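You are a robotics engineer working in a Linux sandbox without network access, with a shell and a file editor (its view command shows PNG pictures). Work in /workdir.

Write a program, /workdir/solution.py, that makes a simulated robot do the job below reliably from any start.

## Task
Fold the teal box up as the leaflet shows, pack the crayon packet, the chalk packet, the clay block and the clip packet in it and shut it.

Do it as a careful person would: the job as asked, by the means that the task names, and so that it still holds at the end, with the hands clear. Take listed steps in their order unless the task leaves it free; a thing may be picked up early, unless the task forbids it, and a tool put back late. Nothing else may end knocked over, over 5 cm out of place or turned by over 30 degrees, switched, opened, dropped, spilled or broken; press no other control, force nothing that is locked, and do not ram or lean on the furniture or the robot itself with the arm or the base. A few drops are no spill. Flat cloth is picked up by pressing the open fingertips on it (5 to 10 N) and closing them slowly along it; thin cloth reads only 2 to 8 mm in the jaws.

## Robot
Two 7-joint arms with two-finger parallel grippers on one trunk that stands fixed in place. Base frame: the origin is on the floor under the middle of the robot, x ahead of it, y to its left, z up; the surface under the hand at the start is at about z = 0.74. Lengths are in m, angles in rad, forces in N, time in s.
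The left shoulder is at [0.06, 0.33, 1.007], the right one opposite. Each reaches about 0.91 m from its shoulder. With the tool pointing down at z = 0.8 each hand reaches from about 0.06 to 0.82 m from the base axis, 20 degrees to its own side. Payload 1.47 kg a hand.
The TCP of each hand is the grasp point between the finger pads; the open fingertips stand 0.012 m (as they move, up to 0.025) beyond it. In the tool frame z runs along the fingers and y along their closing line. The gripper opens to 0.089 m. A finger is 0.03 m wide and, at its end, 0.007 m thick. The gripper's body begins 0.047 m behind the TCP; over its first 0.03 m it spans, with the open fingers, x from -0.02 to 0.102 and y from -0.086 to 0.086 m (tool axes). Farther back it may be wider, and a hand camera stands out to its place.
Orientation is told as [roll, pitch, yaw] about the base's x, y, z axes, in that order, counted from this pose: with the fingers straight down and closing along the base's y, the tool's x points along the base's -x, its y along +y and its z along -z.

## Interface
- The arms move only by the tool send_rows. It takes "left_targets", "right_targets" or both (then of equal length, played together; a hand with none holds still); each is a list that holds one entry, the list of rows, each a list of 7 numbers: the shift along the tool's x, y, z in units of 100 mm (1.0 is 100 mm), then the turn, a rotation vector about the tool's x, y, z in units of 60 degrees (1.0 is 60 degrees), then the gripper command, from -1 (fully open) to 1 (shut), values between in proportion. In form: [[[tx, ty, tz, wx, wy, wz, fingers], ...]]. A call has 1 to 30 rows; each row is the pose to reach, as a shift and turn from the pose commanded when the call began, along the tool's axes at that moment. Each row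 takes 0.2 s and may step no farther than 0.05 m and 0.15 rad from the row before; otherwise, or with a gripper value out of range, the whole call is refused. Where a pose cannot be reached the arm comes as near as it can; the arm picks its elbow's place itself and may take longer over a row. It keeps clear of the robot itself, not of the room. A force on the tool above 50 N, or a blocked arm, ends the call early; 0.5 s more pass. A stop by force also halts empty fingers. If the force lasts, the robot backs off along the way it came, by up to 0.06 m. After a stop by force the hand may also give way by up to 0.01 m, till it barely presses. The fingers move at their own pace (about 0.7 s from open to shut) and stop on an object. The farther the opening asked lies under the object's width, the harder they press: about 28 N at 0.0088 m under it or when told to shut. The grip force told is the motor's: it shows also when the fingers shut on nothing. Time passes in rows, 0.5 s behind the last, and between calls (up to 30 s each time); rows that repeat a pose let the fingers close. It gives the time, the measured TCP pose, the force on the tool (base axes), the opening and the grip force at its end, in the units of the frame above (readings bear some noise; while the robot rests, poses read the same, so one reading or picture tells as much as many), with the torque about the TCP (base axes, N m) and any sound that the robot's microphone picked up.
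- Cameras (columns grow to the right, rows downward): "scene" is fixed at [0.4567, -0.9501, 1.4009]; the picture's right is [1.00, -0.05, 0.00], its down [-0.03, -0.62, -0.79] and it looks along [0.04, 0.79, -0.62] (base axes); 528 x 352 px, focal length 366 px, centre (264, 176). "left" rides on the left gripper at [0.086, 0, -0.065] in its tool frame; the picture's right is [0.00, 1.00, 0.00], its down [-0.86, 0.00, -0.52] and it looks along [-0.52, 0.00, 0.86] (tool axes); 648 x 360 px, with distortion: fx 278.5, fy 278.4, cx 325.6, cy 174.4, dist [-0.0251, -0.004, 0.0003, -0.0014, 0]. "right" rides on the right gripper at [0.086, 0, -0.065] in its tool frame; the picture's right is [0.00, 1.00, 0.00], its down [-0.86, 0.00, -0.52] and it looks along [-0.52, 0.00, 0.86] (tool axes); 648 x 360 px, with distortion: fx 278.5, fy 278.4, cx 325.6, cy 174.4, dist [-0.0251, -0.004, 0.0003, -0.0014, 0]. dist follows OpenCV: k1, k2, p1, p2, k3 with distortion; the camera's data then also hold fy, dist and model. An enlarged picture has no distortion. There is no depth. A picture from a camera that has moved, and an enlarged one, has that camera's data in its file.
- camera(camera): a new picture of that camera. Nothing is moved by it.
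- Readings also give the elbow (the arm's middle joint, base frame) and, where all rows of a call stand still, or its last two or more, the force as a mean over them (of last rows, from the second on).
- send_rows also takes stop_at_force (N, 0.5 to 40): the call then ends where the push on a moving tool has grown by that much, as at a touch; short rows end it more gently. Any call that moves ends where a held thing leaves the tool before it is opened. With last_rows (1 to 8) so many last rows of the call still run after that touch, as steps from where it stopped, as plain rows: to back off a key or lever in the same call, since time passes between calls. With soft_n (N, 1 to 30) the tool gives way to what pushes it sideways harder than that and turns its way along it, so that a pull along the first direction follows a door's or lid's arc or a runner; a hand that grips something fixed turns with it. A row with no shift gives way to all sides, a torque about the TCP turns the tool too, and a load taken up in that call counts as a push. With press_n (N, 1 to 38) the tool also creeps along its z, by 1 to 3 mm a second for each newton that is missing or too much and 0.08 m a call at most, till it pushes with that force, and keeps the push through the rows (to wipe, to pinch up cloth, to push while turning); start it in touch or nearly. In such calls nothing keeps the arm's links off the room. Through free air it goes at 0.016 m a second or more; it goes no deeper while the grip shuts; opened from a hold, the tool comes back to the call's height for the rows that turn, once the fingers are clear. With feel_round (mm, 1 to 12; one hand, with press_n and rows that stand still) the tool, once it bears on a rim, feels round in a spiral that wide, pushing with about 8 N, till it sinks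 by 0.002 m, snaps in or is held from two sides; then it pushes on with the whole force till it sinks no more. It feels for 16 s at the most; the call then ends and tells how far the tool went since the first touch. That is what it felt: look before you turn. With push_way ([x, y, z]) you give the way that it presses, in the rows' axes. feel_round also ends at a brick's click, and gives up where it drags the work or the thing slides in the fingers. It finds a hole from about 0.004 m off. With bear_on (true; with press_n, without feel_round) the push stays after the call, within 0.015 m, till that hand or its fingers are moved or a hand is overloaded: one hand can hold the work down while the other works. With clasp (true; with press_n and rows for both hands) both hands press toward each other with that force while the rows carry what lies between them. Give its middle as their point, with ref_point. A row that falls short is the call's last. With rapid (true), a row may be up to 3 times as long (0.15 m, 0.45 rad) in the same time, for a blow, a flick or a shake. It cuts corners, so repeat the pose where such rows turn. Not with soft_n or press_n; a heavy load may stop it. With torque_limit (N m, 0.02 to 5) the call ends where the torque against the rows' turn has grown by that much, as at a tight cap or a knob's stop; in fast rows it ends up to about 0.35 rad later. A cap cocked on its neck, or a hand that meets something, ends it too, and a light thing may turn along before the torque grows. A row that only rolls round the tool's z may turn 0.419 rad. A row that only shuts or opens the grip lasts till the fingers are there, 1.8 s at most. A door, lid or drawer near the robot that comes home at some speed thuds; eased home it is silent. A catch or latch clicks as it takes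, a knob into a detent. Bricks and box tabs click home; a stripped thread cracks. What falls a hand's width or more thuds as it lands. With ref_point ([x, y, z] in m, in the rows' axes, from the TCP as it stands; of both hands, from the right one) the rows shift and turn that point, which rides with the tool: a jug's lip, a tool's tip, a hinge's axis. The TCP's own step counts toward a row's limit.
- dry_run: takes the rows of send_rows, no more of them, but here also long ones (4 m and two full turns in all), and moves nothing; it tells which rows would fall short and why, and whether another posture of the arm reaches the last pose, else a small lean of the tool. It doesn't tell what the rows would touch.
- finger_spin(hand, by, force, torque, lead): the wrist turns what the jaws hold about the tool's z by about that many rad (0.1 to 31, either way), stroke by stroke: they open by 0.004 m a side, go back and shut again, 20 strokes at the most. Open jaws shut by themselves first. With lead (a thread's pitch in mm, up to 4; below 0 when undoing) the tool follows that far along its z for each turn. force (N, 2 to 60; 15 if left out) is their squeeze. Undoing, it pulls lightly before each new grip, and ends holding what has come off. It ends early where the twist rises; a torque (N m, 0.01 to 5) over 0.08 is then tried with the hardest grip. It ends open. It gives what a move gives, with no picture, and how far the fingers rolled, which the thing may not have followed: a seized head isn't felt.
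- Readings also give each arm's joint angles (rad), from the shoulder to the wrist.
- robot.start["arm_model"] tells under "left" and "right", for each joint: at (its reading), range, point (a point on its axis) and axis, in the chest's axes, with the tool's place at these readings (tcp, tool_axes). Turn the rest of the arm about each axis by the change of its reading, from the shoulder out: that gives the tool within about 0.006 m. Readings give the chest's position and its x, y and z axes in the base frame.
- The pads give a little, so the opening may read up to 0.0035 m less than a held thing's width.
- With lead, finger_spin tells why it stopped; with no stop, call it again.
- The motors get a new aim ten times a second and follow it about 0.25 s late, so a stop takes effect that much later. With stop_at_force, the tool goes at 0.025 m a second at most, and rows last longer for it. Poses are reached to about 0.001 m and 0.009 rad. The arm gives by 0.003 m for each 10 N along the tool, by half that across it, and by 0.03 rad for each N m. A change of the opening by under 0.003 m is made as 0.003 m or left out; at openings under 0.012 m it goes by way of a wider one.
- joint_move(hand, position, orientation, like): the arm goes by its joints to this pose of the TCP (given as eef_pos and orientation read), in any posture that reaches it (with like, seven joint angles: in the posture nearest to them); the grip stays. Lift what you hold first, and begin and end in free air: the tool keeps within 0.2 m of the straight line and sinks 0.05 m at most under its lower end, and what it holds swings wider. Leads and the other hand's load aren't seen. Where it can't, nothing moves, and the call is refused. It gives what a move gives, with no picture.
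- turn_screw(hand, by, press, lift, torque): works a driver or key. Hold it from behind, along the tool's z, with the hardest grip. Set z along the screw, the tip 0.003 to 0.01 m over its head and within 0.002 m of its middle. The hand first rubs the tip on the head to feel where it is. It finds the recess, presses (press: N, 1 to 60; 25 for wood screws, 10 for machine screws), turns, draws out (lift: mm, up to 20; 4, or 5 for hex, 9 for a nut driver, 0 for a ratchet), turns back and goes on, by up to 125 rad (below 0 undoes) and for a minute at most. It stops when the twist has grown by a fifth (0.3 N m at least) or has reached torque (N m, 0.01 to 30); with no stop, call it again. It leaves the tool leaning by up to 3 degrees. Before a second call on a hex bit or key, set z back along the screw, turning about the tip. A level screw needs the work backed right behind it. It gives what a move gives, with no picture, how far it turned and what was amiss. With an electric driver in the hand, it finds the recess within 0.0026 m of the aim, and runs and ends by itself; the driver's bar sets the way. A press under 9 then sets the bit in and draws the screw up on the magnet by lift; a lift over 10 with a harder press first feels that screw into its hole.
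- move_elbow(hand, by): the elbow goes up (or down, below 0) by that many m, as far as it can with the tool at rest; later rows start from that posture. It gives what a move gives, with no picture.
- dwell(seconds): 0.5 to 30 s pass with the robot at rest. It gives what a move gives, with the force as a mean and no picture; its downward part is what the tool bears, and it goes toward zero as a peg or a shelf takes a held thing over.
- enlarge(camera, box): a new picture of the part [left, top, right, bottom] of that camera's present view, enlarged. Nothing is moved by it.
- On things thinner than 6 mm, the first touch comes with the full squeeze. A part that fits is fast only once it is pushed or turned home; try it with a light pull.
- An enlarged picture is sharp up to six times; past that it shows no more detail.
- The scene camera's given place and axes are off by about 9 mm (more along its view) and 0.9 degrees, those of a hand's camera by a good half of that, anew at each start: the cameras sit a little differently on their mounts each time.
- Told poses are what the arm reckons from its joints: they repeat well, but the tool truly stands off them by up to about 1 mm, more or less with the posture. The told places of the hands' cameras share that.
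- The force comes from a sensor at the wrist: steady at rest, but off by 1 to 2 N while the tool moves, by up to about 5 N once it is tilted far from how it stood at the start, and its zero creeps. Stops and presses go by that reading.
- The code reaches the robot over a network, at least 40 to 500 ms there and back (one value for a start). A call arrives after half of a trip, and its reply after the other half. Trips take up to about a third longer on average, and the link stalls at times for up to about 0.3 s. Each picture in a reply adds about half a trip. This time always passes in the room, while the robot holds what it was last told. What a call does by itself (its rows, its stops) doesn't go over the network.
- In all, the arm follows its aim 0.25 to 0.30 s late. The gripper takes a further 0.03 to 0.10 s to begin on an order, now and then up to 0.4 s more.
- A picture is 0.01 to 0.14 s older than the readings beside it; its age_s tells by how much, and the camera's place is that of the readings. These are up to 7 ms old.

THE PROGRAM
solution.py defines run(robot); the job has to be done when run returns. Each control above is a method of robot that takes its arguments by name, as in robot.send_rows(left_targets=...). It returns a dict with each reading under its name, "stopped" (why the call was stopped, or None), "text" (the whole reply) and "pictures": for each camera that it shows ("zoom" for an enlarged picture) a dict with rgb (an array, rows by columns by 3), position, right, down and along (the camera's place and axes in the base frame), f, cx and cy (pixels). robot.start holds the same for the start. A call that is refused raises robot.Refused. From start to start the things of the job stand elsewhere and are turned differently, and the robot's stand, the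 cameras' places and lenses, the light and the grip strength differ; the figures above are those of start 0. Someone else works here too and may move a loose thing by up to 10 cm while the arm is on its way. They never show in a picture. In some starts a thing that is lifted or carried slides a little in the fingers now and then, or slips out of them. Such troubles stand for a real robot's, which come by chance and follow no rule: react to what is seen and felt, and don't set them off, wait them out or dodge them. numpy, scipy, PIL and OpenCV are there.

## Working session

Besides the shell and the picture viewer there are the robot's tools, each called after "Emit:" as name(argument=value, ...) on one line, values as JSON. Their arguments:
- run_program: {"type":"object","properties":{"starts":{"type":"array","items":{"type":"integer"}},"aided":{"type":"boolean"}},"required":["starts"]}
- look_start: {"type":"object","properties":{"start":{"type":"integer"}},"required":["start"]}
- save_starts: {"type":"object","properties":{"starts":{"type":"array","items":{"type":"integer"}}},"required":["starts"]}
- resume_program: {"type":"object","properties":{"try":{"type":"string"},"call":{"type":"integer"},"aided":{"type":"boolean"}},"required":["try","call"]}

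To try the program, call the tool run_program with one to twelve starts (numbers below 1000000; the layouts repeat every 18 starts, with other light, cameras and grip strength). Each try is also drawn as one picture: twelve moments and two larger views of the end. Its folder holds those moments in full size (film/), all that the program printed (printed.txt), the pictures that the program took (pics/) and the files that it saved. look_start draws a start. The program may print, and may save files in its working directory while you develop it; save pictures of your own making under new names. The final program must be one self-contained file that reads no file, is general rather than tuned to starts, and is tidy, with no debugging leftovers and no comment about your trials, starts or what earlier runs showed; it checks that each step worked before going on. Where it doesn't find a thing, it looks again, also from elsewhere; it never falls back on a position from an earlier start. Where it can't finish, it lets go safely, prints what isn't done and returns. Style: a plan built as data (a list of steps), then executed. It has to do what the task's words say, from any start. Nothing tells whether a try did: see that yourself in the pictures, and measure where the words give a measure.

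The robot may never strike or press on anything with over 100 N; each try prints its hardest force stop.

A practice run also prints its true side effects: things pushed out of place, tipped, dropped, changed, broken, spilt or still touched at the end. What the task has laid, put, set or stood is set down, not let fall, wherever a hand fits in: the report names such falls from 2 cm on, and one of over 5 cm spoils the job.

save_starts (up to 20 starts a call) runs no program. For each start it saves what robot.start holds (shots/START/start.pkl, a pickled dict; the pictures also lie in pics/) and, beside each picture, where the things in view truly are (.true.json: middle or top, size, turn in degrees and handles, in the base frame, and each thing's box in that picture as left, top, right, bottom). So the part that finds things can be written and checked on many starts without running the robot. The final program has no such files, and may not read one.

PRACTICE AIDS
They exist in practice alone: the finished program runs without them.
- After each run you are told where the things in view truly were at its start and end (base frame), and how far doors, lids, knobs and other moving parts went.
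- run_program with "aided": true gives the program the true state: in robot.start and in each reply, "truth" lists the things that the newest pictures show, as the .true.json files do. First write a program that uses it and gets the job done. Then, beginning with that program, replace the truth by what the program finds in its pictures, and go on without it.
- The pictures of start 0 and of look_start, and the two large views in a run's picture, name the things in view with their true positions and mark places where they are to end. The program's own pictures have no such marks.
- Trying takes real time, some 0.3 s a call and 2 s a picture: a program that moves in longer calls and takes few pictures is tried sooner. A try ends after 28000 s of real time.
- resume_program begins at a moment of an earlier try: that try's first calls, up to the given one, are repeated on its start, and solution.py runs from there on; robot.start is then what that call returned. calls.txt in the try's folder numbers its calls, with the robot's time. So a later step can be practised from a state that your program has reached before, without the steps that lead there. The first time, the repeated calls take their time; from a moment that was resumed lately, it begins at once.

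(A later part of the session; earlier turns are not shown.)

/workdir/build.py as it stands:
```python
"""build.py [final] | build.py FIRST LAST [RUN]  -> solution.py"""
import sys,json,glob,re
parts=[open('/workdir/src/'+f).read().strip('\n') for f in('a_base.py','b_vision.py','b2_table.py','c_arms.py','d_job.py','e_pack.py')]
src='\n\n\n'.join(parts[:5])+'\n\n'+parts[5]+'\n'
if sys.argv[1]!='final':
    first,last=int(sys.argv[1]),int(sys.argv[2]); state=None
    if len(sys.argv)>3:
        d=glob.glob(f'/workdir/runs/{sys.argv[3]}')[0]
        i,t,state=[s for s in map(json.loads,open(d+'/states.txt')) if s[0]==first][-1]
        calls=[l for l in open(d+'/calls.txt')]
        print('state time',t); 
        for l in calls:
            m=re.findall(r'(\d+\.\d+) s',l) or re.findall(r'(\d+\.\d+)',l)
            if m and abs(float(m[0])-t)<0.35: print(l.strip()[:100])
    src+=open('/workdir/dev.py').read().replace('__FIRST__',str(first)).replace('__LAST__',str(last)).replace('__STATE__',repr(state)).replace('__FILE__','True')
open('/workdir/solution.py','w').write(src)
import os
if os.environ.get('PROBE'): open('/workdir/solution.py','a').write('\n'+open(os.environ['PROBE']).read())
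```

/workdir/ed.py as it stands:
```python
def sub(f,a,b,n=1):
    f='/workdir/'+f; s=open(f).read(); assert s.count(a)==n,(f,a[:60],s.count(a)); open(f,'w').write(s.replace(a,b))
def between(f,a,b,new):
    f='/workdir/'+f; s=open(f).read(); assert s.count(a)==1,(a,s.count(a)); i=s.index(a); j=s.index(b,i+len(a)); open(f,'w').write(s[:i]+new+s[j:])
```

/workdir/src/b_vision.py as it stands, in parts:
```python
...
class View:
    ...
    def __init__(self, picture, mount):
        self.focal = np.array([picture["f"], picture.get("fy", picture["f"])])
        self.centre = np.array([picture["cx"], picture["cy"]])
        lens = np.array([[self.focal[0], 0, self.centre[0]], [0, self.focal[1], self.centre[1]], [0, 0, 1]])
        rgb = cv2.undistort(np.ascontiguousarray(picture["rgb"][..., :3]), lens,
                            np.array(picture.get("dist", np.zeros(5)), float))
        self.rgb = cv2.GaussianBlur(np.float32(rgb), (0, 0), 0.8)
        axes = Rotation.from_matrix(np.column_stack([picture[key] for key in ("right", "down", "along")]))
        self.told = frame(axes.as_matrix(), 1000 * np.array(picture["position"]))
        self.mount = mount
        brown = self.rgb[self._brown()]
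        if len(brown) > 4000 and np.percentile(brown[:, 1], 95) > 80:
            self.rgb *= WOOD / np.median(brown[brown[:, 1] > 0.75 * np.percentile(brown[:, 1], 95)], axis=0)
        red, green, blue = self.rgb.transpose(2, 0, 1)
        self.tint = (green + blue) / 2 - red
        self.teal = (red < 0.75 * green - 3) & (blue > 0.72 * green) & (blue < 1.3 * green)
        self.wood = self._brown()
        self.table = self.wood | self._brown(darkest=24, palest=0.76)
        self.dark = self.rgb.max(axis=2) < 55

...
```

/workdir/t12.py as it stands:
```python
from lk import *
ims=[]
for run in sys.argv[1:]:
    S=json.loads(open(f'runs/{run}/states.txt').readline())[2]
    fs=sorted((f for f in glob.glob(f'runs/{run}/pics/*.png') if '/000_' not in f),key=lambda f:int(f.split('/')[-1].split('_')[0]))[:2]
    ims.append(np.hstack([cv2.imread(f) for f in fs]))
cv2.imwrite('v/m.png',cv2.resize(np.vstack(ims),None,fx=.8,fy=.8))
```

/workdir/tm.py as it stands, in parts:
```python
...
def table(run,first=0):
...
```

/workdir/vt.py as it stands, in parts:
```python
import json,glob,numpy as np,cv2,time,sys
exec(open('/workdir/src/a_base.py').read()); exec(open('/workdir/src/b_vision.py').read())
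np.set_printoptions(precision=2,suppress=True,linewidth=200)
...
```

View /workdir/v/m.png

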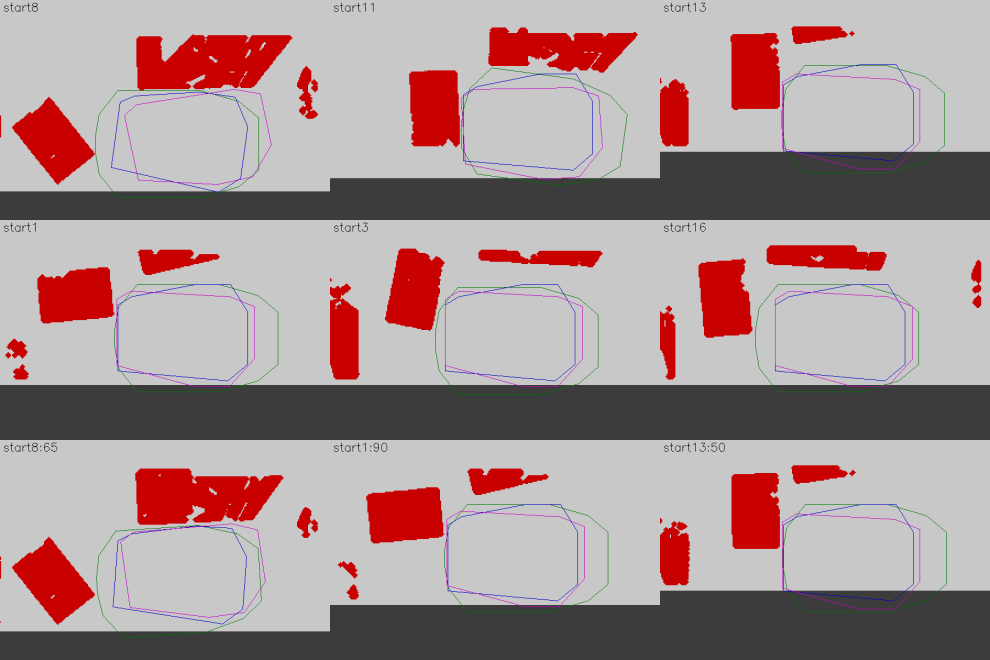

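```bash
cd /workdir && cat > t13.py <<'E'
from tm import *
for r,c in (('8',(692,-287)),('11',(741,-370)),('13',(859,-260)),('1',(832,-285)),('3',(832,-333)),('16',(819,-183))):
    t=table('049_start'+r); out=[]
    for y in range(c[1]-220,c[1]+221,40):
        col=t.things[110:,(y+900)//4]; out.append(int(540+4*col.argmax()-c[0]) if col.any() else 0)
    print(r,out)
E
python3 t13.py; python3 t12.py 049_start11 049_start8
```

```text
8 [-104, -112, -104, -108, -112, -116, -116, -116, -116, -116, -116, 0]
11 [-89, -97, -97, -85, -97, -85, -53, -45, -81, -81, -81, 0]
13 [0, 0, 0, 0, 0, -91, -95, -103, -107, -115, -119, 0]
1 [0, 0, 0, 0, -80, -88, -100, -108, -116, -128, -128, 0]
3 [-80, -100, -100, -96, -96, -92, -92, -88, -84, -84, -80, 0]
16 [-55, -103, -99, -99, -95, -95, -91, -91, -87, -83, -83, 0]
```

View /workdir/v/m.png

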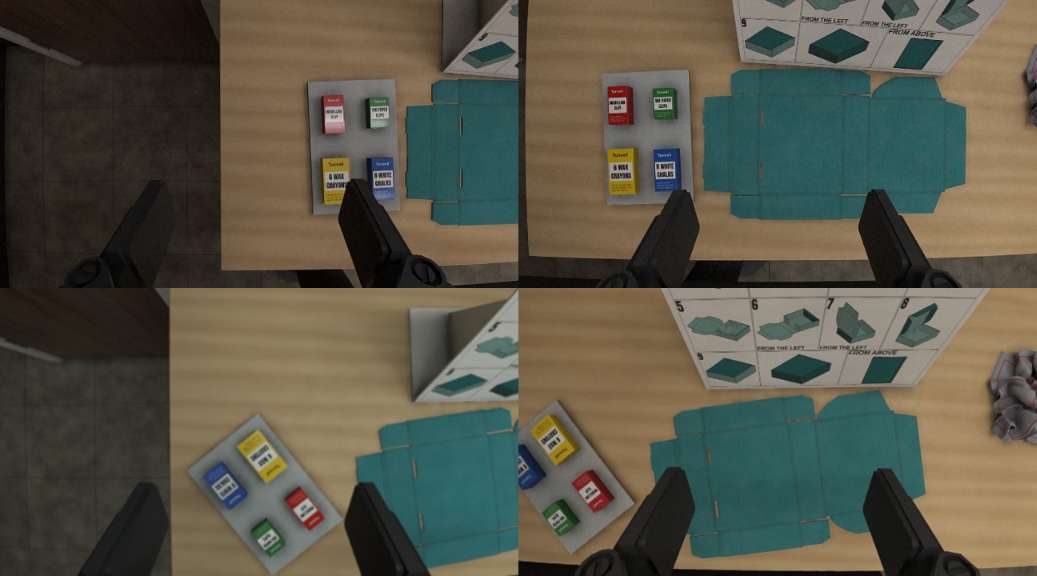

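```bash
cd /workdir && python3 - <<'E'
from ed import *
sub('src/b_vision.py',"self.dark = self.rgb.max(axis=2) < 55","self.dark = (self.rgb.max(axis=2) < 55) & ~self.teal")
E
python3 t13.py; python3 tm.py 049_start{8,11,13}; python3 build.py 0 21; python3 -m pyflakes solution.py 2>&1 | head
```

```text
8 [-104, -112, -104, -112, -112, -116, -116, -116, -116, -116, -116, 0]
11 [-89, -97, -97, -97, -97, -85, -81, -77, -81, -81, -81, 0]
13 [0, 0, 0, 0, 0, -91, -95, -103, -107, -115, -119, 0]
1 [0, 0, 0, 0, -80, -88, -100, -108, -116, -128, -128, 0]
3 [-80, -100, -100, -96, -96, -92, -92, -88, -84, -84, -80, 0]
16 [-55, -103, -99, -99, -95, -95, -91, -91, -87, -83, -83, 0]
start8 204.0 [ 375. -160.    0.] [7.]  [ 395. -110.   -8.] [0.]  [ 385. -165.   12.] [0.]  
start11 252.0 [ 440. -290.   -8.] [3.]  [ 435. -175.    0.] [0.]  [ 430. -175.    4.] [14.]  
start13 348.0 [ 465. -255.    0.] [0.]  [ 470. -140.    0.] [0.]  [ 480. -135.    0.] [0.]  
python3.13: No module named pyflakes
```

Emit:
run_program(starts=[26,29,31,20,23,32,18,28], aided=true)

```text
start 26: the program ran to its end; ended at 817 s after 389 calls; force stops 2, the hardest at 50 N; side effects: none; picture: runs/051_start26/film.png
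truly, at the start (base frame, m): teal box middle [0.392, -0.173, 0.741], turned -172.0 degrees; crayon packet middle [0.466, 0.224, 0.757], turned 129.0 degrees; teal box inside top [0.392, -0.175, 0.743], turned -172.0 degrees; chalk packet middle [0.41, 0.294, 0.759], turned 129.0 degrees; clay block middle [0.365, 0.143, 0.758], turned 129.0 degrees; clip packet middle [0.308, 0.213, 0.758], turned 129.0 degrees; teal box left side middle [0.519, -0.155, 0.741], turned to 0.0 degrees (shut 90.0, open 0.0); teal box front wall middle [0.376, -0.061, 0.741], turned to -0.0 degrees (shut 90.0, open 0.0); teal box left front ear middle [0.503, -0.044, 0.741], turned to -0.0 degrees (shut 90.0, open 0.0); teal box wall top middle [0.372, -0.031, 0.741], turned to -0.0 degrees (shut 90.0, open 0.0); order board middle [0.387, 0.219, 0.744], turned 129.0 degrees; teal box inner wall middle [0.368, -0.002, 0.741], turned to -0.0 degrees (shut 90.0, open 0.0); teal box back wall middle [0.408, -0.285, 0.741], turned to -0.0 degrees (shut 90.0, open 0.0); teal box left back ear middle [0.534, -0.267, 0.741], turned to 0.0 degrees (shut 90.0, open 0.0); teal box right side middle [0.265, -0.191, 0.741], turned to 0.0 degrees (shut 90.0, open 0.0); box leaflet middle [0.671, -0.289, 0.873], turned -89.0 degrees
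truly, at the end (base frame, m): teal box wall top middle [0.366, -0.081, 0.795], turned to 85.7 degrees (shut 90.0, open 0.0); teal box front wall middle [0.365, -0.077, 0.768], turned to 89.5 degrees (shut 90.0, open 0.0); teal box inner wall middle [0.366, -0.084, 0.769], turned to 93.5 degrees (shut 90.0, open 0.0); teal box lid flap middle [0.367, -0.089, 0.766], turned to 85.3 degrees (shut 90.0, open 0.0); teal box lid middle [0.384, -0.169, 0.791], turned to 94.5 degrees (shut 90.0, open 0.0); teal box left side middle [0.482, -0.142, 0.768], turned to 89.7 degrees (shut 90.0, open 0.0); teal box left lid wing middle [0.478, -0.147, 0.771], turned to 92.4 degrees (shut 90.0, open 0.0); teal box right side middle [0.283, -0.183, 0.768], turned to 89.7 degrees (shut 90.0, open 0.0); teal box back wall middle [0.4, -0.248, 0.768], turned to 87.8 degrees (shut 90.0, open 0.0); order board middle [0.387, 0.219, 0.744], turned 129.0 degrees; box leaflet middle [0.671, -0.289, 0.873], turned -89.0 degrees; practice cloth middle [0.56, -0.738, 0.755], its own corners [[0.473, -0.671, 0.76], [0.452, -0.806, 0.742], [0.638, -0.794, 0.752], [0.658, -0.691, 0.741]], 31% lying open
truly, parts that move: teal box left side turns from 90 (shut) to 0 (open) degrees: 0 at the start, 0 to 143.4 on the way, 89.7 at the end; teal box front wall turns from 90 (shut) to 0 (open) degrees: -0 at the start, -0.3 to 90.5 on the way, 89.5 at the end; teal box left front ear turns from 90 (shut) to 0 (open) degrees: -0 at the start, -19.9 to 148.8 on the way, 89.6 at the end; teal box wall top turns from 90 (shut) to 0 (open) degrees: -0 at the start, -0.3 to 97.1 on the way, 85.7 at the end; teal box inner wall turns from 90 (shut) to 0 (open) degrees: -0 at the start, -4.2 to 110.2 on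 the way, 93.5 at the end; teal box back wall turns from 90 (shut) to 0 (open) degrees: -0 at the start, -0.2 to 90.5 on the way, 87.8 at the end; teal box left back ear turns from 90 (shut) to 0 (open) degrees: 0 at the start, -19.9 to 150.1 on the way, 89.7 at the end; teal box right side turns from 90 (shut) to 0 (open) degrees: 0 at the start, 0 to 147 on the way, 89.7 at the end
The box is folded, packed and shut.

start 29: the program ran to its end; ended at 921 s after 387 calls; force stops 1, the hardest at 50 N; side effects: none; picture: runs/051_start29/film.png
truly, at the start (base frame, m): teal box middle [0.49, -0.276, 0.741], turned 180.0 degrees; crayon packet middle [0.437, 0.079, 0.757], turned -88.0 degrees; teal box inside top [0.49, -0.277, 0.743], turned 180.0 degrees; chalk packet middle [0.441, -0.011, 0.759], turned -88.0 degrees; clay block middle [0.567, 0.084, 0.758], turned -88.0 degrees; clip packet middle [0.571, -0.006, 0.758], turned -88.0 degrees; teal box left side middle [0.618, -0.276, 0.741], turned to 0.0 degrees (shut 90.0, open 0.0); box leaflet middle [0.741, -0.37, 0.873], turned -93.0 degrees; teal box back wall middle [0.489, -0.389, 0.741], turned to -0.0 degrees (shut 90.0, open 0.0); teal box left back ear middle [0.617, -0.389, 0.741], turned to 0.0 degrees (shut 90.0, open 0.0); teal box front wall middle [0.49, -0.162, 0.741], turned to -0.0 degrees (shut 90.0, open 0.0); teal box left front ear middle [0.618, -0.164, 0.741], turned to -0.0 degrees (shut 90.0, open 0.0); teal box wall top middle [0.49, -0.132, 0.741], turned to -0.0 degrees (shut 90.0, open 0.0); teal box right side middle [0.362, -0.275, 0.741], turned to 0.0 degrees (shut 90.0, open 0.0); teal box right back ear middle [0.361, -0.387, 0.741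], turned to 0.0 degrees (shut 90.0, open 0.0); teal box inner wall middle [0.491, -0.103, 0.741], turned to -0.0 degrees (shut 90.0, open 0.0)
truly, at the end (base frame, m): teal box wall top middle [0.426, -0.085, 0.795], turned to 83.3 degrees (shut 90.0, open 0.0); teal box front wall middle [0.426, -0.082, 0.768], turned to 89.5 degrees (shut 90.0, open 0.0); teal box inner wall middle [0.426, -0.089, 0.769], turned to 95.8 degrees (shut 90.0, open 0.0); teal box lid flap middle [0.427, -0.094, 0.766], turned to 85.7 degrees (shut 90.0, open 0.0); order board middle [0.504, 0.036, 0.744], turned -88.0 degrees; teal box lid middle [0.433, -0.175, 0.791], turned to 94.1 degrees (shut 90.0, open 0.0); teal box left side middle [0.534, -0.161, 0.768], turned to 89.6 degrees (shut 90.0, open 0.0); teal box left lid wing middle [0.529, -0.165, 0.77], turned to 92.7 degrees (shut 90.0, open 0.0); teal box right lid wing middle [0.337, -0.18, 0.77], turned to 92.5 degrees (shut 90.0, open 0.0); teal box right side middle [0.331, -0.177, 0.768], turned to 89.6 degrees (shut 90.0, open 0.0); teal box back wall middle [0.44, -0.256, 0.768], turned to 88.2 degrees (shut 90.0, open 0.0); box leaflet middle [0.741, -0.37, 0.873], turned -93.0 degrees
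truly, parts that move: teal box left side turns from 90 (shut) to 0 (open) degrees: 0 at the start, 0 to 141.6 on the way, 89.6 at the end; teal box back wall turns from 90 (shut) to 0 (open) degrees: -0 at the start, -0.8 to 90.5 on the way, 88.2 at the end; teal box left back ear turns from 90 (shut) to 0 (open) degrees: 0 at the start, -14.4 to 150.1 on the way, 89.5 at the end; teal box front wall turns from 90 (shut) to 0 (open) degrees: -0 at the start, -0.5 to 90.5 on the way, 89.5 at the end; teal box left front ear turns from 90 (shut) to 0 (open) degrees: -0 at the start, -19.4 to 150 on the way, 89.6 at the end; teal box wall top turns from 90 (shut) to 0 (open) degrees: -0 at the start, -0.2 to 97.1 on the way, 83.3 at the end; teal box right side turns from 90 (shut) to 0 (open) degrees: 0 at the start, 0 to 146 on the way, 89.6 at the end; teal box right back ear turns from 90 (shut) to 0 (open) degrees: 0 at the start, -27.1 to 150.6 on the way, 89.5 at the end
The box is folded, packed and shut.

start 31: the program ran to its end; ended at 878 s after 378 calls; force stops 0; side effects: none; picture: runs/051_start31/film.png
truly, at the start (base frame, m): teal box middle [0.571, -0.254, 0.741], turned -169.0 degrees; crayon packet middle [0.702, 0.025, 0.757], turned 91.0 degrees; teal box inside top [0.571, -0.256, 0.743], turned -169.0 degrees; chalk packet middle [0.701, 0.115, 0.759], turned 91.0 degrees; clay block middle [0.572, 0.024, 0.758], turned 91.0 degrees; clip packet middle [0.571, 0.114, 0.758], turned 91.0 degrees; teal box right side middle [0.445, -0.279, 0.741], turned to 0.0 degrees (shut 90.0, open 0.0); teal box right front ear middle [0.424, -0.169, 0.741], turned to -0.0 degrees (shut 90.0, open 0.0); teal box right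 back ear middle [0.467, -0.389, 0.741], turned to 0.0 degrees (shut 90.0, open 0.0); teal box front wall middle [0.549, -0.143, 0.741], turned to -0.0 degrees (shut 90.0, open 0.0); order board middle [0.636, 0.069, 0.744], turned 91.0 degrees; teal box wall top middle [0.543, -0.114, 0.741], turned to -0.0 degrees (shut 90.0, open 0.0); teal box inner wall middle [0.538, -0.085, 0.741], turned to -0.0 degrees (shut 90.0, open 0.0); teal box back wall middle [0.593, -0.365, 0.741], turned to -0.0 degrees (shut 90.0, open 0.0); teal box right lid wing middle [0.499, -0.497, 0.741], turned to 0.0 degrees (shut 90.0, open 0.0); teal box left side middle [0.697, -0.229, 0.741], turned to 0.0 degrees (shut 90.0, open 0.0)
truly, at the end (base frame, m): teal box wall top middle [0.479, -0.046, 0.795], turned to 84.7 degrees (shut 90.0, open 0.0); teal box front wall middle [0.479, -0.043, 0.768], turned to 89.5 degrees (shut 90.0, open 0.0); teal box inner wall middle [0.48, -0.05, 0.769], turned to 94.5 degrees (shut 90.0, open 0.0); teal box lid flap middle [0.48, -0.055, 0.766], turned to 85.2 degrees (shut 90.0, open 0.0); teal box lid middle [0.482, -0.137, 0.791], turned to 94.5 degrees (shut 90.0, open 0.0); teal box left side middle [0.583, -0.127, 0.768], turned to 89.7 degrees (shut 90.0, open 0.0); teal box left lid wing middle [0.579, -0.132, 0.77], turned to 88.2 degrees (shut 90.0, open 0.0); order board middle [0.636, 0.069, 0.744], turned 91.0 degrees; teal box right lid wing middle [0.384, -0.137, 0.77], turned to 89.6 degrees (shut 90.0, open 0.0); teal box right side middle [0.38, -0.132, 0.768], turned to 89.7 degrees (shut 90.0, open 0.0); teal box back wall middle [0.484, -0.218, 0.768], turned to 87.8 degrees (shut 90.0, open 0.0); box leaflet middle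 [0.859, -0.26, 0.873], turned -81.0 degrees
truly, parts that move: teal box right side turns from 90 (shut) to 0 (open) degrees: 0 at the start, 0 to 150.2 on the way, 89.7 at the end; teal box right front ear turns from 90 (shut) to 0 (open) degrees: -0 at the start, -41.9 to 148.9 on the way, 89.6 at the end; teal box right back ear turns from 90 (shut) to 0 (open) degrees: 0 at the start, -41.8 to 150.2 on the way, 89.5 at the end; teal box front wall turns from 90 (shut) to 0 (open) degrees: -0 at the start, -0.1 to 90.5 on the way, 89.5 at the end; teal box wall top turns from 90 (shut) to 0 (open) degrees: -0 at the start, -0.3 to 96.8 on the way, 84.7 at the end; teal box inner wall turns from 90 (shut) to 0 (open) degrees: -0 at the start, -1.1 to 109.3 on the way, 94.5 at the end; teal box back wall turns from 90 (shut) to 0 (open) degrees: -0 at the start, -0.8 to 90.5 on the way, 87.8 at the end; teal box right lid wing turns from 90 (shut) to 0 (open) degrees: 0 at the start, 0 to 152.9 on the way, 89.6 at the end
The box is folded, packed and shut.

start 20: the program ran to its end; ended at 795 s after 401 calls; force stops 0; side effects: none; picture: runs/051_start20/film.png
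truly, at the start (base frame, m): teal box middle [0.564, -0.101, 0.741], turned 166.0 degrees; crayon packet middle [0.672, 0.187, 0.757], turned 69.0 degrees; teal box inside top [0.564, -0.102, 0.743], turned 166.0 degrees; chalk packet middle [0.705, 0.27, 0.759], turned 69.0 degrees; clay block middle [0.551, 0.234, 0.758], turned 69.0 degrees; clip packet middle [0.584, 0.318, 0.758], turned 69.0 degrees; teal box right side middle [0.44, -0.069, 0.741], turned to 0.0 degrees (shut 90.0, open 0.0); teal box right front ear middle [0.468, 0.04, 0.741], turned to -0.0 degrees (shut 90.0, open 0.0); teal box right back ear middle [0.412, -0.178, 0.741], turned to 0.0 degrees (shut 90.0, open 0.0); teal box front wall middle [0.592, 0.009, 0.741], turned to -0.0 degrees (shut 90.0, open 0.0); teal box wall top middle [0.599, 0.038, 0.741], turned to -0.0 degrees (shut 90.0, open 0.0); teal box back wall middle [0.536, -0.21, 0.741], turned to -0.0 degrees (shut 90.0, open 0.0); teal box inner wall middle [0.607, 0.067, 0.741], turned to -0.0 degrees (shut 90.0, open 0.0); teal box left side middle [0.688, -0.132, 0.741], turned to 0.0 degrees (shut 90.0, open 0.0); teal box right lid wing middle [0.395, -0.289, 0.741], turned to 0.0 degrees (shut 90.0, open 0.0); teal box left front ear middle [0.716, -0.023, 0.741], turned to -0.0 degrees (shut 90.0, open 0.0)
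truly, at the end (base frame, m): teal box wall top middle [0.49, -0.024, 0.795], turned to 86.5 degrees (shut 90.0, open 0.0); teal box front wall middle [0.49, -0.02, 0.768], turned to 89.5 degrees (shut 90.0, open 0.0); teal box inner wall middle [0.49, -0.028, 0.769], turned to 92.8 degrees (shut 90.0, open 0.0); teal box lid flap middle [0.49, -0.032, 0.766], turned to 85.3 degrees (shut 90.0, open 0.0); teal box lid middle [0.492, -0.114, 0.791], turned to 94.5 degrees (shut 90.0, open 0.0); teal box left side middle [0.593, -0.105, 0.768], turned to 89.7 degrees (shut 90.0, open 0.0); teal box left lid wing middle [0.588, -0.11, 0.77], turned to 91.6 degrees (shut 90.0, open 0.0); teal box right lid wing middle [0.397, -0.114, 0.771], turned to 97.5 degrees (shut 90.0, open 0.0); teal box right side middle [0.39, -0.109, 0.768], turned to 89.7 degrees (shut 90.0, open 0.0); teal box back wall middle [0.494, -0.195, 0.768], turned to 87.8 degrees (shut 90.0, open 0.0); order board middle [0.628, 0.252, 0.744], turned 69.0 degrees; box leaflet middle [0.838, -0.156, 0.873], turned -92.0 degrees
truly, parts that move: teal box right side turns from 90 (shut) to 0 (open) degrees: 0 at the start, 0 to 144 on the way, 89.7 at the end; teal box right front ear turns from 90 (shut) to 0 (open) degrees: -0 at the start, -21.7 to 149.3 on the way, 89.6 at the end; teal box right back ear turns from 90 (shut) to 0 (open) degrees: 0 at the start, -21.6 to 150.4 on the way, 89.5 at the end; teal box front wall turns from 90 (shut) to 0 (open) degrees: -0 at the start, -0.3 to 90.5 on the way, 89.5 at the end; teal box wall top turns from 90 (shut) to 0 (open) degrees: -0 at the start, -0.3 to 97.4 on the way, 86.5 at the end; teal box back wall turns from 90 (shut) to 0 (open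) degrees: -0 at the start, -0.1 to 90.5 on the way, 87.8 at the end; teal box inner wall turns from 90 (shut) to 0 (open) degrees: -0 at the start, -2 to 108.9 on the way, 92.8 at the end; teal box left side turns from 90 (shut) to 0 (open) degrees: 0 at the start, 0 to 142.4 on the way, 89.7 at the end
Could not fold the left back ear in: the box does not look as expected
Could not fold the right wing: the right wing stands at only 87 degrees
The box is folded, packed and shut.

start 23: the program ran to its end; ended at 821 s after 405 calls; force stops 0; side effects: none; picture: runs/051_start23/film.png
truly, at the start (base frame, m): teal box middle [0.49, -0.139, 0.741], turned -152.0 degrees; crayon packet middle [0.552, 0.147, 0.757], turned -12.0 degrees; teal box inside top [0.491, -0.14, 0.743], turned -152.0 degrees; chalk packet middle [0.64, 0.128, 0.759], turned -12.0 degrees; clay block middle [0.578, 0.274, 0.758], turned -12.0 degrees; clip packet middle [0.666, 0.256, 0.758], turned -12.0 degrees; teal box back wall middle [0.544, -0.239, 0.741], turned to -0.0 degrees (shut 90.0, open 0.0); teal box lid middle [0.595, -0.334, 0.741], turned to 0.0 degrees (shut 90.0, open 0.0); teal box left back ear middle [0.656, -0.177, 0.741], turned to 0.0 degrees (shut 90.0, open 0.0); teal box right back ear middle [0.431, -0.299, 0.741], turned to 0.0 degrees (shut 90.0, open 0.0); teal box left side middle [0.603, -0.078, 0.741], turned to 0.0 degrees (shut 90.0, open 0.0); teal box right side middle [0.377, -0.2, 0.741], turned to 0.0 degrees (shut 90.0, open 0.0); teal box left lid wing middle [0.7, -0.281, 0.741], turned to 0.0 degrees (shut 90.0, open 0.0); teal box right lid wing middle [0.493, -0.392, 0.741], turned to 0.0 degrees (shut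 90.0, open 0.0); teal box front wall middle [0.437, -0.039, 0.741], turned to -0.0 degrees (shut 90.0, open 0.0); box leaflet middle [0.829, -0.214, 0.873], turned -74.0 degrees
truly, at the end (base frame, m): teal box wall top middle [0.49, -0.021, 0.795], turned to 86.4 degrees (shut 90.0, open 0.0); teal box front wall middle [0.49, -0.018, 0.768], turned to 89.5 degrees (shut 90.0, open 0.0); teal box inner wall middle [0.49, -0.025, 0.769], turned to 92.8 degrees (shut 90.0, open 0.0); teal box lid flap middle [0.49, -0.029, 0.766], turned to 85.2 degrees (shut 90.0, open 0.0); teal box lid middle [0.493, -0.112, 0.791], turned to 94.6 degrees (shut 90.0, open 0.0); teal box left side middle [0.594, -0.102, 0.768], turned to 89.7 degrees (shut 90.0, open 0.0); teal box left lid wing middle [0.589, -0.106, 0.77], turned to 91.4 degrees (shut 90.0, open 0.0); order board middle [0.609, 0.201, 0.744], turned -12.0 degrees; teal box right lid wing middle [0.396, -0.112, 0.77], turned to 91.1 degrees (shut 90.0, open 0.0); teal box right side middle [0.391, -0.108, 0.768], turned to 89.7 degrees (shut 90.0, open 0.0); teal box back wall middle [0.495, -0.192, 0.768], turned to 87.7 degrees (shut 90.0, open 0.0); box leaflet middle [0.829, -0.214, 0.873], turned -74.0 degrees
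truly, parts that move: teal box back wall turns from 90 (shut) to 0 (open) degrees: -0 at the start, -0.6 to 90.5 on the way, 87.7 at the end; teal box lid turns from 90 (shut) to 0 (open) degrees: 0 at the start, -1.1 to 94.6 on the way, 94.6 at the end; teal box left back ear turns from 90 (shut) to 0 (open) degrees: 0 at the start, -27.9 to 150.2 on the way, 89.5 at the end; teal box right back ear turns from 90 (shut) to 0 (open) degrees: 0 at the start, -33.1 to 150.6 on the way, 89.5 at the end; teal box left side turns from 90 (shut) to 0 (open) degrees: 0 at the start, 0 to 146.9 on the way, 89.7 at the end; teal box right side turns from 90 (shut) to 0 (open) degrees: 0 at the start, 0 to 148.1 on the way, 89.7 at the end; teal box left lid wing turns from 90 (shut) to 0 (open) degrees: 0 at the start, 0 to 156.7 on the way, 91.4 at the end; teal box right lid wing turns from 90 (shut) to 0 (open) degrees: 0 at the start, 0 to 156 on the way, 91.1 at the end
Could not fold the left side up: the left side stands at only 84 degrees
The box is folded, packed and shut.

start 32: the program ran to its end; ended at 765 s after 382 calls; force stops 0; side effects: order crayons was dropped, not set down; crayon packet was let fall 6 cm into its place; picture: runs/051_start32/film.png
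truly, at the start (base frame, m): teal box middle [0.499, -0.067, 0.741], turned 160.0 degrees; crayon packet middle [0.492, 0.221, 0.757], turned -8.0 degrees; teal box inside top [0.499, -0.069, 0.743], turned 160.0 degrees; chalk packet middle [0.581, 0.208, 0.759], turned -8.0 degrees; clay block middle [0.511, 0.35, 0.758], turned -8.0 degrees; clip packet middle [0.6, 0.337, 0.758], turned -8.0 degrees; teal box right side middle [0.379, -0.023, 0.741], turned to 0.0 degrees (shut 90.0, open 0.0); teal box back wall middle [0.461, -0.174, 0.741], turned to -0.0 degrees (shut 90.0, open 0.0); teal box front wall middle [0.538, 0.039, 0.741], turned to -0.0 degrees (shut 90.0, open 0.0); teal box right back ear middle [0.34, -0.129, 0.741], turned to 0.0 degrees (shut 90.0, open 0.0); teal box right front ear middle [0.418, 0.082, 0.741], turned to -0.0 degrees (shut 90.0, open 0.0); teal box wall top middle [0.548, 0.067, 0.741], turned to -0.0 degrees (shut 90.0, open 0.0); teal box left side middle [0.62, -0.111, 0.741], turned to 0.0 degrees (shut 90.0, open 0.0); teal box inner wall middle [0.558, 0.095, 0.741], turned to -0.0 degrees (shut 90.0, open 0.0); order board middle [0.546, 0.279, 0.744], turned -8.0 degrees; teal box left back ear middle [0.581, -0.217, 0.741], turned to 0.0 degrees (shut 90.0, open 0.0)
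truly, at the end (base frame, m): teal box middle [0.491, -0.105, 0.741], turned -179.0 degrees; crayon packet middle [0.454, -0.082, 0.751], turned 85.0 degrees; teal box inside top [0.491, -0.107, 0.743], turned -179.0 degrees; chalk packet middle [0.579, 0.209, 0.759], turned -8.0 degrees; clay block middle [0.511, 0.35, 0.758], turned -8.0 degrees; clip packet middle [0.6, 0.337, 0.758], turned -8.0 degrees; teal box wall top middle [0.49, -0.022, 0.795], turned to 87.4 degrees (shut 90.0, open 0.0); teal box lid flap middle [0.495, -0.362, 0.893], turned to 61.0 degrees (shut 90.0, open 0.0); teal box front wall middle [0.49, -0.018, 0.768], turned to 89.5 degrees (shut 90.0, open 0.0); teal box right front ear middle [0.418, -0.023, 0.768], turned to 89.6 degrees (shut 90.0, open 0.0); teal box inner wall middle [0.49, -0.025, 0.769], turned to 91.9 degrees (shut 90.0, open 0.0); teal box left front ear middle [0.562, -0.021, 0.768], turned to 89.6 degrees (shut 90.0, open 0.0); teal box right side middle [0.39, -0.107, 0.768], turned to 90.2 degrees (shut 90.0, open 0.0); teal box lid middle [0.494, -0.3, 0.822], turned to 1.4 degrees (shut 90.0, open 0.0); teal box right lid wing middle [0.397, -0.292, 0.84], turned to 90.9 degrees (shut 90.0, open 0.0); teal box left lid wing middle [0.59, -0.289, 0.84], turned to 92.8 degrees (shut 90.0, open 0.0)
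truly, parts that move: teal box right side turns from 90 (shut) to 0 (open) degrees: 0 at the start, 0 to 152 on the way, 90.2 at the end; teal box back wall turns from 90 (shut) to 0 (open) degrees: -0 at the start, -0.7 to 90.5 on the way, 35.6 at the end; teal box front wall turns from 90 (shut) to 0 (open) degrees: -0 at the start, -0.3 to 90.5 on the way, 89.5 at the end; teal box right back ear turns from 90 (shut) to 0 (open) degrees: 0 at the start, -48.7 to 150.7 on the way, 87.6 at the end; teal box right front ear turns from 90 (shut) to 0 (open) degrees: -0 at the start, -48.8 to 147.9 on the way, 89.6 at the end; teal box wall top turns from 90 (shut) to 0 (open) degrees: -0 at the start, -0.3 to 97.5 on the way, 87.4 at the end; teal box left side turns from 90 (shut) to 0 (open) degrees: 0 at the start, 0 to 146.9 on the way, 89.8 at the end; teal box inner wall turns from 90 (shut) to 0 (open) degrees: -0 at the start, -3.8 to 109.1 on the way, 91.9 at the end
Could not fold the left side up: the left side stands at only 83 degrees
Could not pack the crayon packet: a finger landed on something
Could not pack the crayon packet: a finger landed on something
Could not pack the crayon packet: a finger landed on something
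Could not pack the crayon packet: the packet is not in the fingers
Not done: pack the crayon packet, pack the chalk packet, pack the clay block, pack the clip packet, shut the lid

start 18: the program ran to its end; ended at 746 s after 365 calls; force stops 2, the hardest at 50 N; side effects: none; picture: runs/051_start18/film.png
truly, at the start (base frame, m): teal box middle [0.462, -0.216, 0.741], turned -157.0 degrees; crayon packet middle [0.578, 0.161, 0.757], turned -88.0 degrees; teal box inside top [0.462, -0.217, 0.743], turned -157.0 degrees; chalk packet middle [0.58, 0.071, 0.759], turned -88.0 degrees; clay block middle [0.708, 0.165, 0.758], turned -88.0 degrees; clip packet middle [0.71, 0.075, 0.758], turned -88.0 degrees; teal box front wall middle [0.418, -0.111, 0.741], turned to -0.0 degrees (shut 90.0, open 0.0); teal box wall top middle [0.407, -0.084, 0.741], turned to -0.0 degrees (shut 90.0, open 0.0); teal box right side middle [0.343, -0.265, 0.741], turned to 0.0 degrees (shut 90.0, open 0.0); teal box right front ear middle [0.3, -0.161, 0.741], turned to -0.0 degrees (shut 90.0, open 0.0); teal box inner wall middle [0.395, -0.056, 0.741], turned to -0.0 degrees (shut 90.0, open 0.0); teal box back wall middle [0.505, -0.32, 0.741], turned to -0.0 degrees (shut 90.0, open 0.0); teal box left side middle [0.58, -0.166, 0.741], turned to 0.0 degrees (shut 90.0, open 0.0); teal box left front ear middle [0.536, -0.063, 0.741], turned to -0.0 degrees (shut 90.0, open 0.0); teal box right back ear middle [0.387, -0.369, 0.741], turned to 0.0 degrees (shut 90.0, open 0.0); order board middle [0.644, 0.118, 0.744], turned -88.0 degrees
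truly, at the end (base frame, m): teal box middle [0.475, -0.218, 0.741], turned -170.0 degrees; crayon packet middle [0.578, 0.161, 0.757], turned -88.0 degrees; teal box inside top [0.476, -0.22, 0.743], turned -170.0 degrees; chalk packet middle [0.58, 0.071, 0.759], turned -88.0 degrees; clay block middle [0.708, 0.165, 0.758], turned -88.0 degrees; clip packet middle [0.71, 0.075, 0.758], turned -88.0 degrees; teal box left back ear middle [0.563, -0.288, 0.769], turned to 87.5 degrees (shut 90.0, open 0.0); teal box right back ear middle [0.419, -0.315, 0.769], turned to 86.6 degrees (shut 90.0, open 0.0); teal box back wall middle [0.496, -0.33, 0.742], turned to 0.1 degrees (shut 90.0, open 0.0); teal box inner wall middle [0.447, -0.063, 0.786], turned to 7.3 degrees (shut 90.0, open 0.0); teal box left side middle [0.577, -0.2, 0.768], turned to 87.3 degrees (shut 90.0, open 0.0); teal box right side middle [0.375, -0.237, 0.768], turned to 87.7 degrees (shut 90.0, open 0.0); teal box wall top middle [0.451, -0.082, 0.764], turned to 19.0 degrees (shut 90.0, open 0.0); teal box left front ear middle [0.532, -0.121, 0.769], turned to 86.1 degrees (shut 90.0, open 0.0); teal box right front ear middle [0.388, -0.148, 0.769], turned to 86.4 degrees (shut 90.0, open 0.0); teal box front wall middle [0.455, -0.109, 0.752], turned to 22.6 degrees (shut 90.0, open 0.0)
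truly, parts that move: teal box front wall turns from 90 (shut) to 0 (open) degrees: -0 at the start, -0.1 to 59.3 on the way, 22.6 at the end; teal box wall top turns from 90 (shut) to 0 (open) degrees: -0 at the start, -0.3 to 42.1 on the way, 19 at the end; teal box right side turns from 90 (shut) to 0 (open) degrees: 0 at the start, 0 to 148.8 on the way, 87.7 at the end; teal box right front ear turns from 90 (shut) to 0 (open) degrees: -0 at the start, -36.2 to 148.4 on the way, 86.4 at the end; teal box inner wall turns from 90 (shut) to 0 (open) degrees: -0 at the start, -0.6 to 21 on the way, 7.3 at the end; teal box back wall turns from 90 (shut) to 0 (open) degrees: -0 at the start, -0.7 to 5.6 on the way, 0.1 at the end; teal box left side turns from 90 (shut) to 0 (open) degrees: 0 at the start, 0 to 146.9 on the way, 87.3 at the end; teal box left front ear turns from 90 (shut) to 0 (open) degrees: -0 at the start, -27.9 to 148.3 on the way, 86.1 at the end
Could not fold the left side up: the left side stands at only 82 degrees
Could not fold the front wall up: the front wall did not come up
Could not fold the front wall up: the front wall did not come up
Could not fold the front wall up: the front wall did not come up
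Could not fold the front wall up: the front wall did not come up
Not done: fold the front wall up, roll the inner wall down, slide the lid clear, fold the left wing, slide the box within reach, fold the right wing, fold the flap, fold the back wall up, pack the crayon packet, pack the chalk packet, pack the clay block, pack the clip packet, shut the lid

start 28: the program ran to its end; ended at 935 s after 410 calls; force stops 1, the hardest at 50 N; side effects: none; picture: runs/051_start28/film.png
truly, at the start (base frame, m): teal box middle [0.45, -0.154, 0.741], turned -161.0 degrees; crayon packet middle [0.69, 0.14, 0.757], turned 66.0 degrees; teal box inside top [0.45, -0.155, 0.743], turned -161.0 degrees; chalk packet middle [0.726, 0.223, 0.759], turned 66.0 degrees; clay block middle [0.57, 0.193, 0.758], turned 66.0 degrees; clip packet middle [0.606, 0.275, 0.758], turned 66.0 degrees; teal box front wall middle [0.413, -0.046, 0.741], turned to -0.0 degrees (shut 90.0, open 0.0); order board middle [0.648, 0.208, 0.744], turned 66.0 degrees; teal box right side middle [0.328, -0.195, 0.741], turned to 0.0 degrees (shut 90.0, open 0.0); teal box back wall middle [0.486, -0.261, 0.741], turned to -0.0 degrees (shut 90.0, open 0.0); teal box wall top middle [0.404, -0.018, 0.741], turned to -0.0 degrees (shut 90.0, open 0.0); teal box left side middle [0.571, -0.112, 0.741], turned to 0.0 degrees (shut 90.0, open 0.0); teal box right front ear middle [0.292, -0.088, 0.741], turned to -0.0 degrees (shut 90.0, open 0.0); teal box inner wall middle [0.394, 0.01, 0.741], turned to -0.0 degrees (shut 90.0, open 0.0); teal box left front ear middle [0.535, -0.006, 0.741], turned to -0.0 degrees (shut 90.0, open 0.0); teal box right back ear middle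 [0.365, -0.301, 0.741], turned to 0.0 degrees (shut 90.0, open 0.0)
truly, at the end (base frame, m): teal box middle [0.492, -0.109, 0.741], turned 180.0 degrees; teal box wall top middle [0.492, -0.025, 0.795], turned to 85.4 degrees (shut 90.0, open 0.0); teal box front wall middle [0.492, -0.022, 0.768], turned to 89.5 degrees (shut 90.0, open 0.0); teal box inner wall middle [0.492, -0.029, 0.769], turned to 93.8 degrees (shut 90.0, open 0.0); teal box lid flap middle [0.492, -0.034, 0.767], turned to 85.7 degrees (shut 90.0, open 0.0); teal box lid middle [0.492, -0.116, 0.792], turned to 94.1 degrees (shut 90.0, open 0.0); teal box left lid wing middle [0.588, -0.113, 0.771], turned to 92.1 degrees (shut 90.0, open 0.0); teal box left side middle [0.593, -0.109, 0.768], turned to 89.6 degrees (shut 90.0, open 0.0); order board middle [0.648, 0.208, 0.744], turned 66.0 degrees; teal box right side middle [0.39, -0.109, 0.768], turned to 89.6 degrees (shut 90.0, open 0.0); teal box back wall middle [0.492, -0.196, 0.768], turned to 87.8 degrees (shut 90.0, open 0.0); box leaflet middle [0.823, -0.235, 0.873], turned -73.0 degrees
truly, parts that move: teal box front wall turns from 90 (shut) to 0 (open) degrees: -0 at the start, -1.2 to 90.5 on the way, 89.5 at the end; teal box right side turns from 90 (shut) to 0 (open) degrees: 0 at the start, 0 to 145 on the way, 89.6 at the end; teal box back wall turns from 90 (shut) to 0 (open) degrees: -0 at the start, -0.3 to 90.5 on the way, 87.8 at the end; teal box wall top turns from 90 (shut) to 0 (open) degrees: -0 at the start, -0.3 to 97.6 on the way, 85.4 at the end; teal box left side turns from 90 (shut) to 0 (open) degrees: 0 at the start, 0 to 142.5 on the way, 89.6 at the end; teal box right front ear turns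 from 90 (shut) to 0 (open) degrees: -0 at the start, -24.2 to 150.5 on the way, 89.6 at the end; teal box inner wall turns from 90 (shut) to 0 (open) degrees: -0 at the start, -3.5 to 109 on the way, 93.8 at the end; teal box left front ear turns from 90 (shut) to 0 (open) degrees: -0 at the start, -19.4 to 150.5 on the way, 89.6 at the end
Could not fold the right wing: the right wing stands at only 53 degrees
Could not shut the lid: the box does not look as expected
The box is folded, packed and shut.
```

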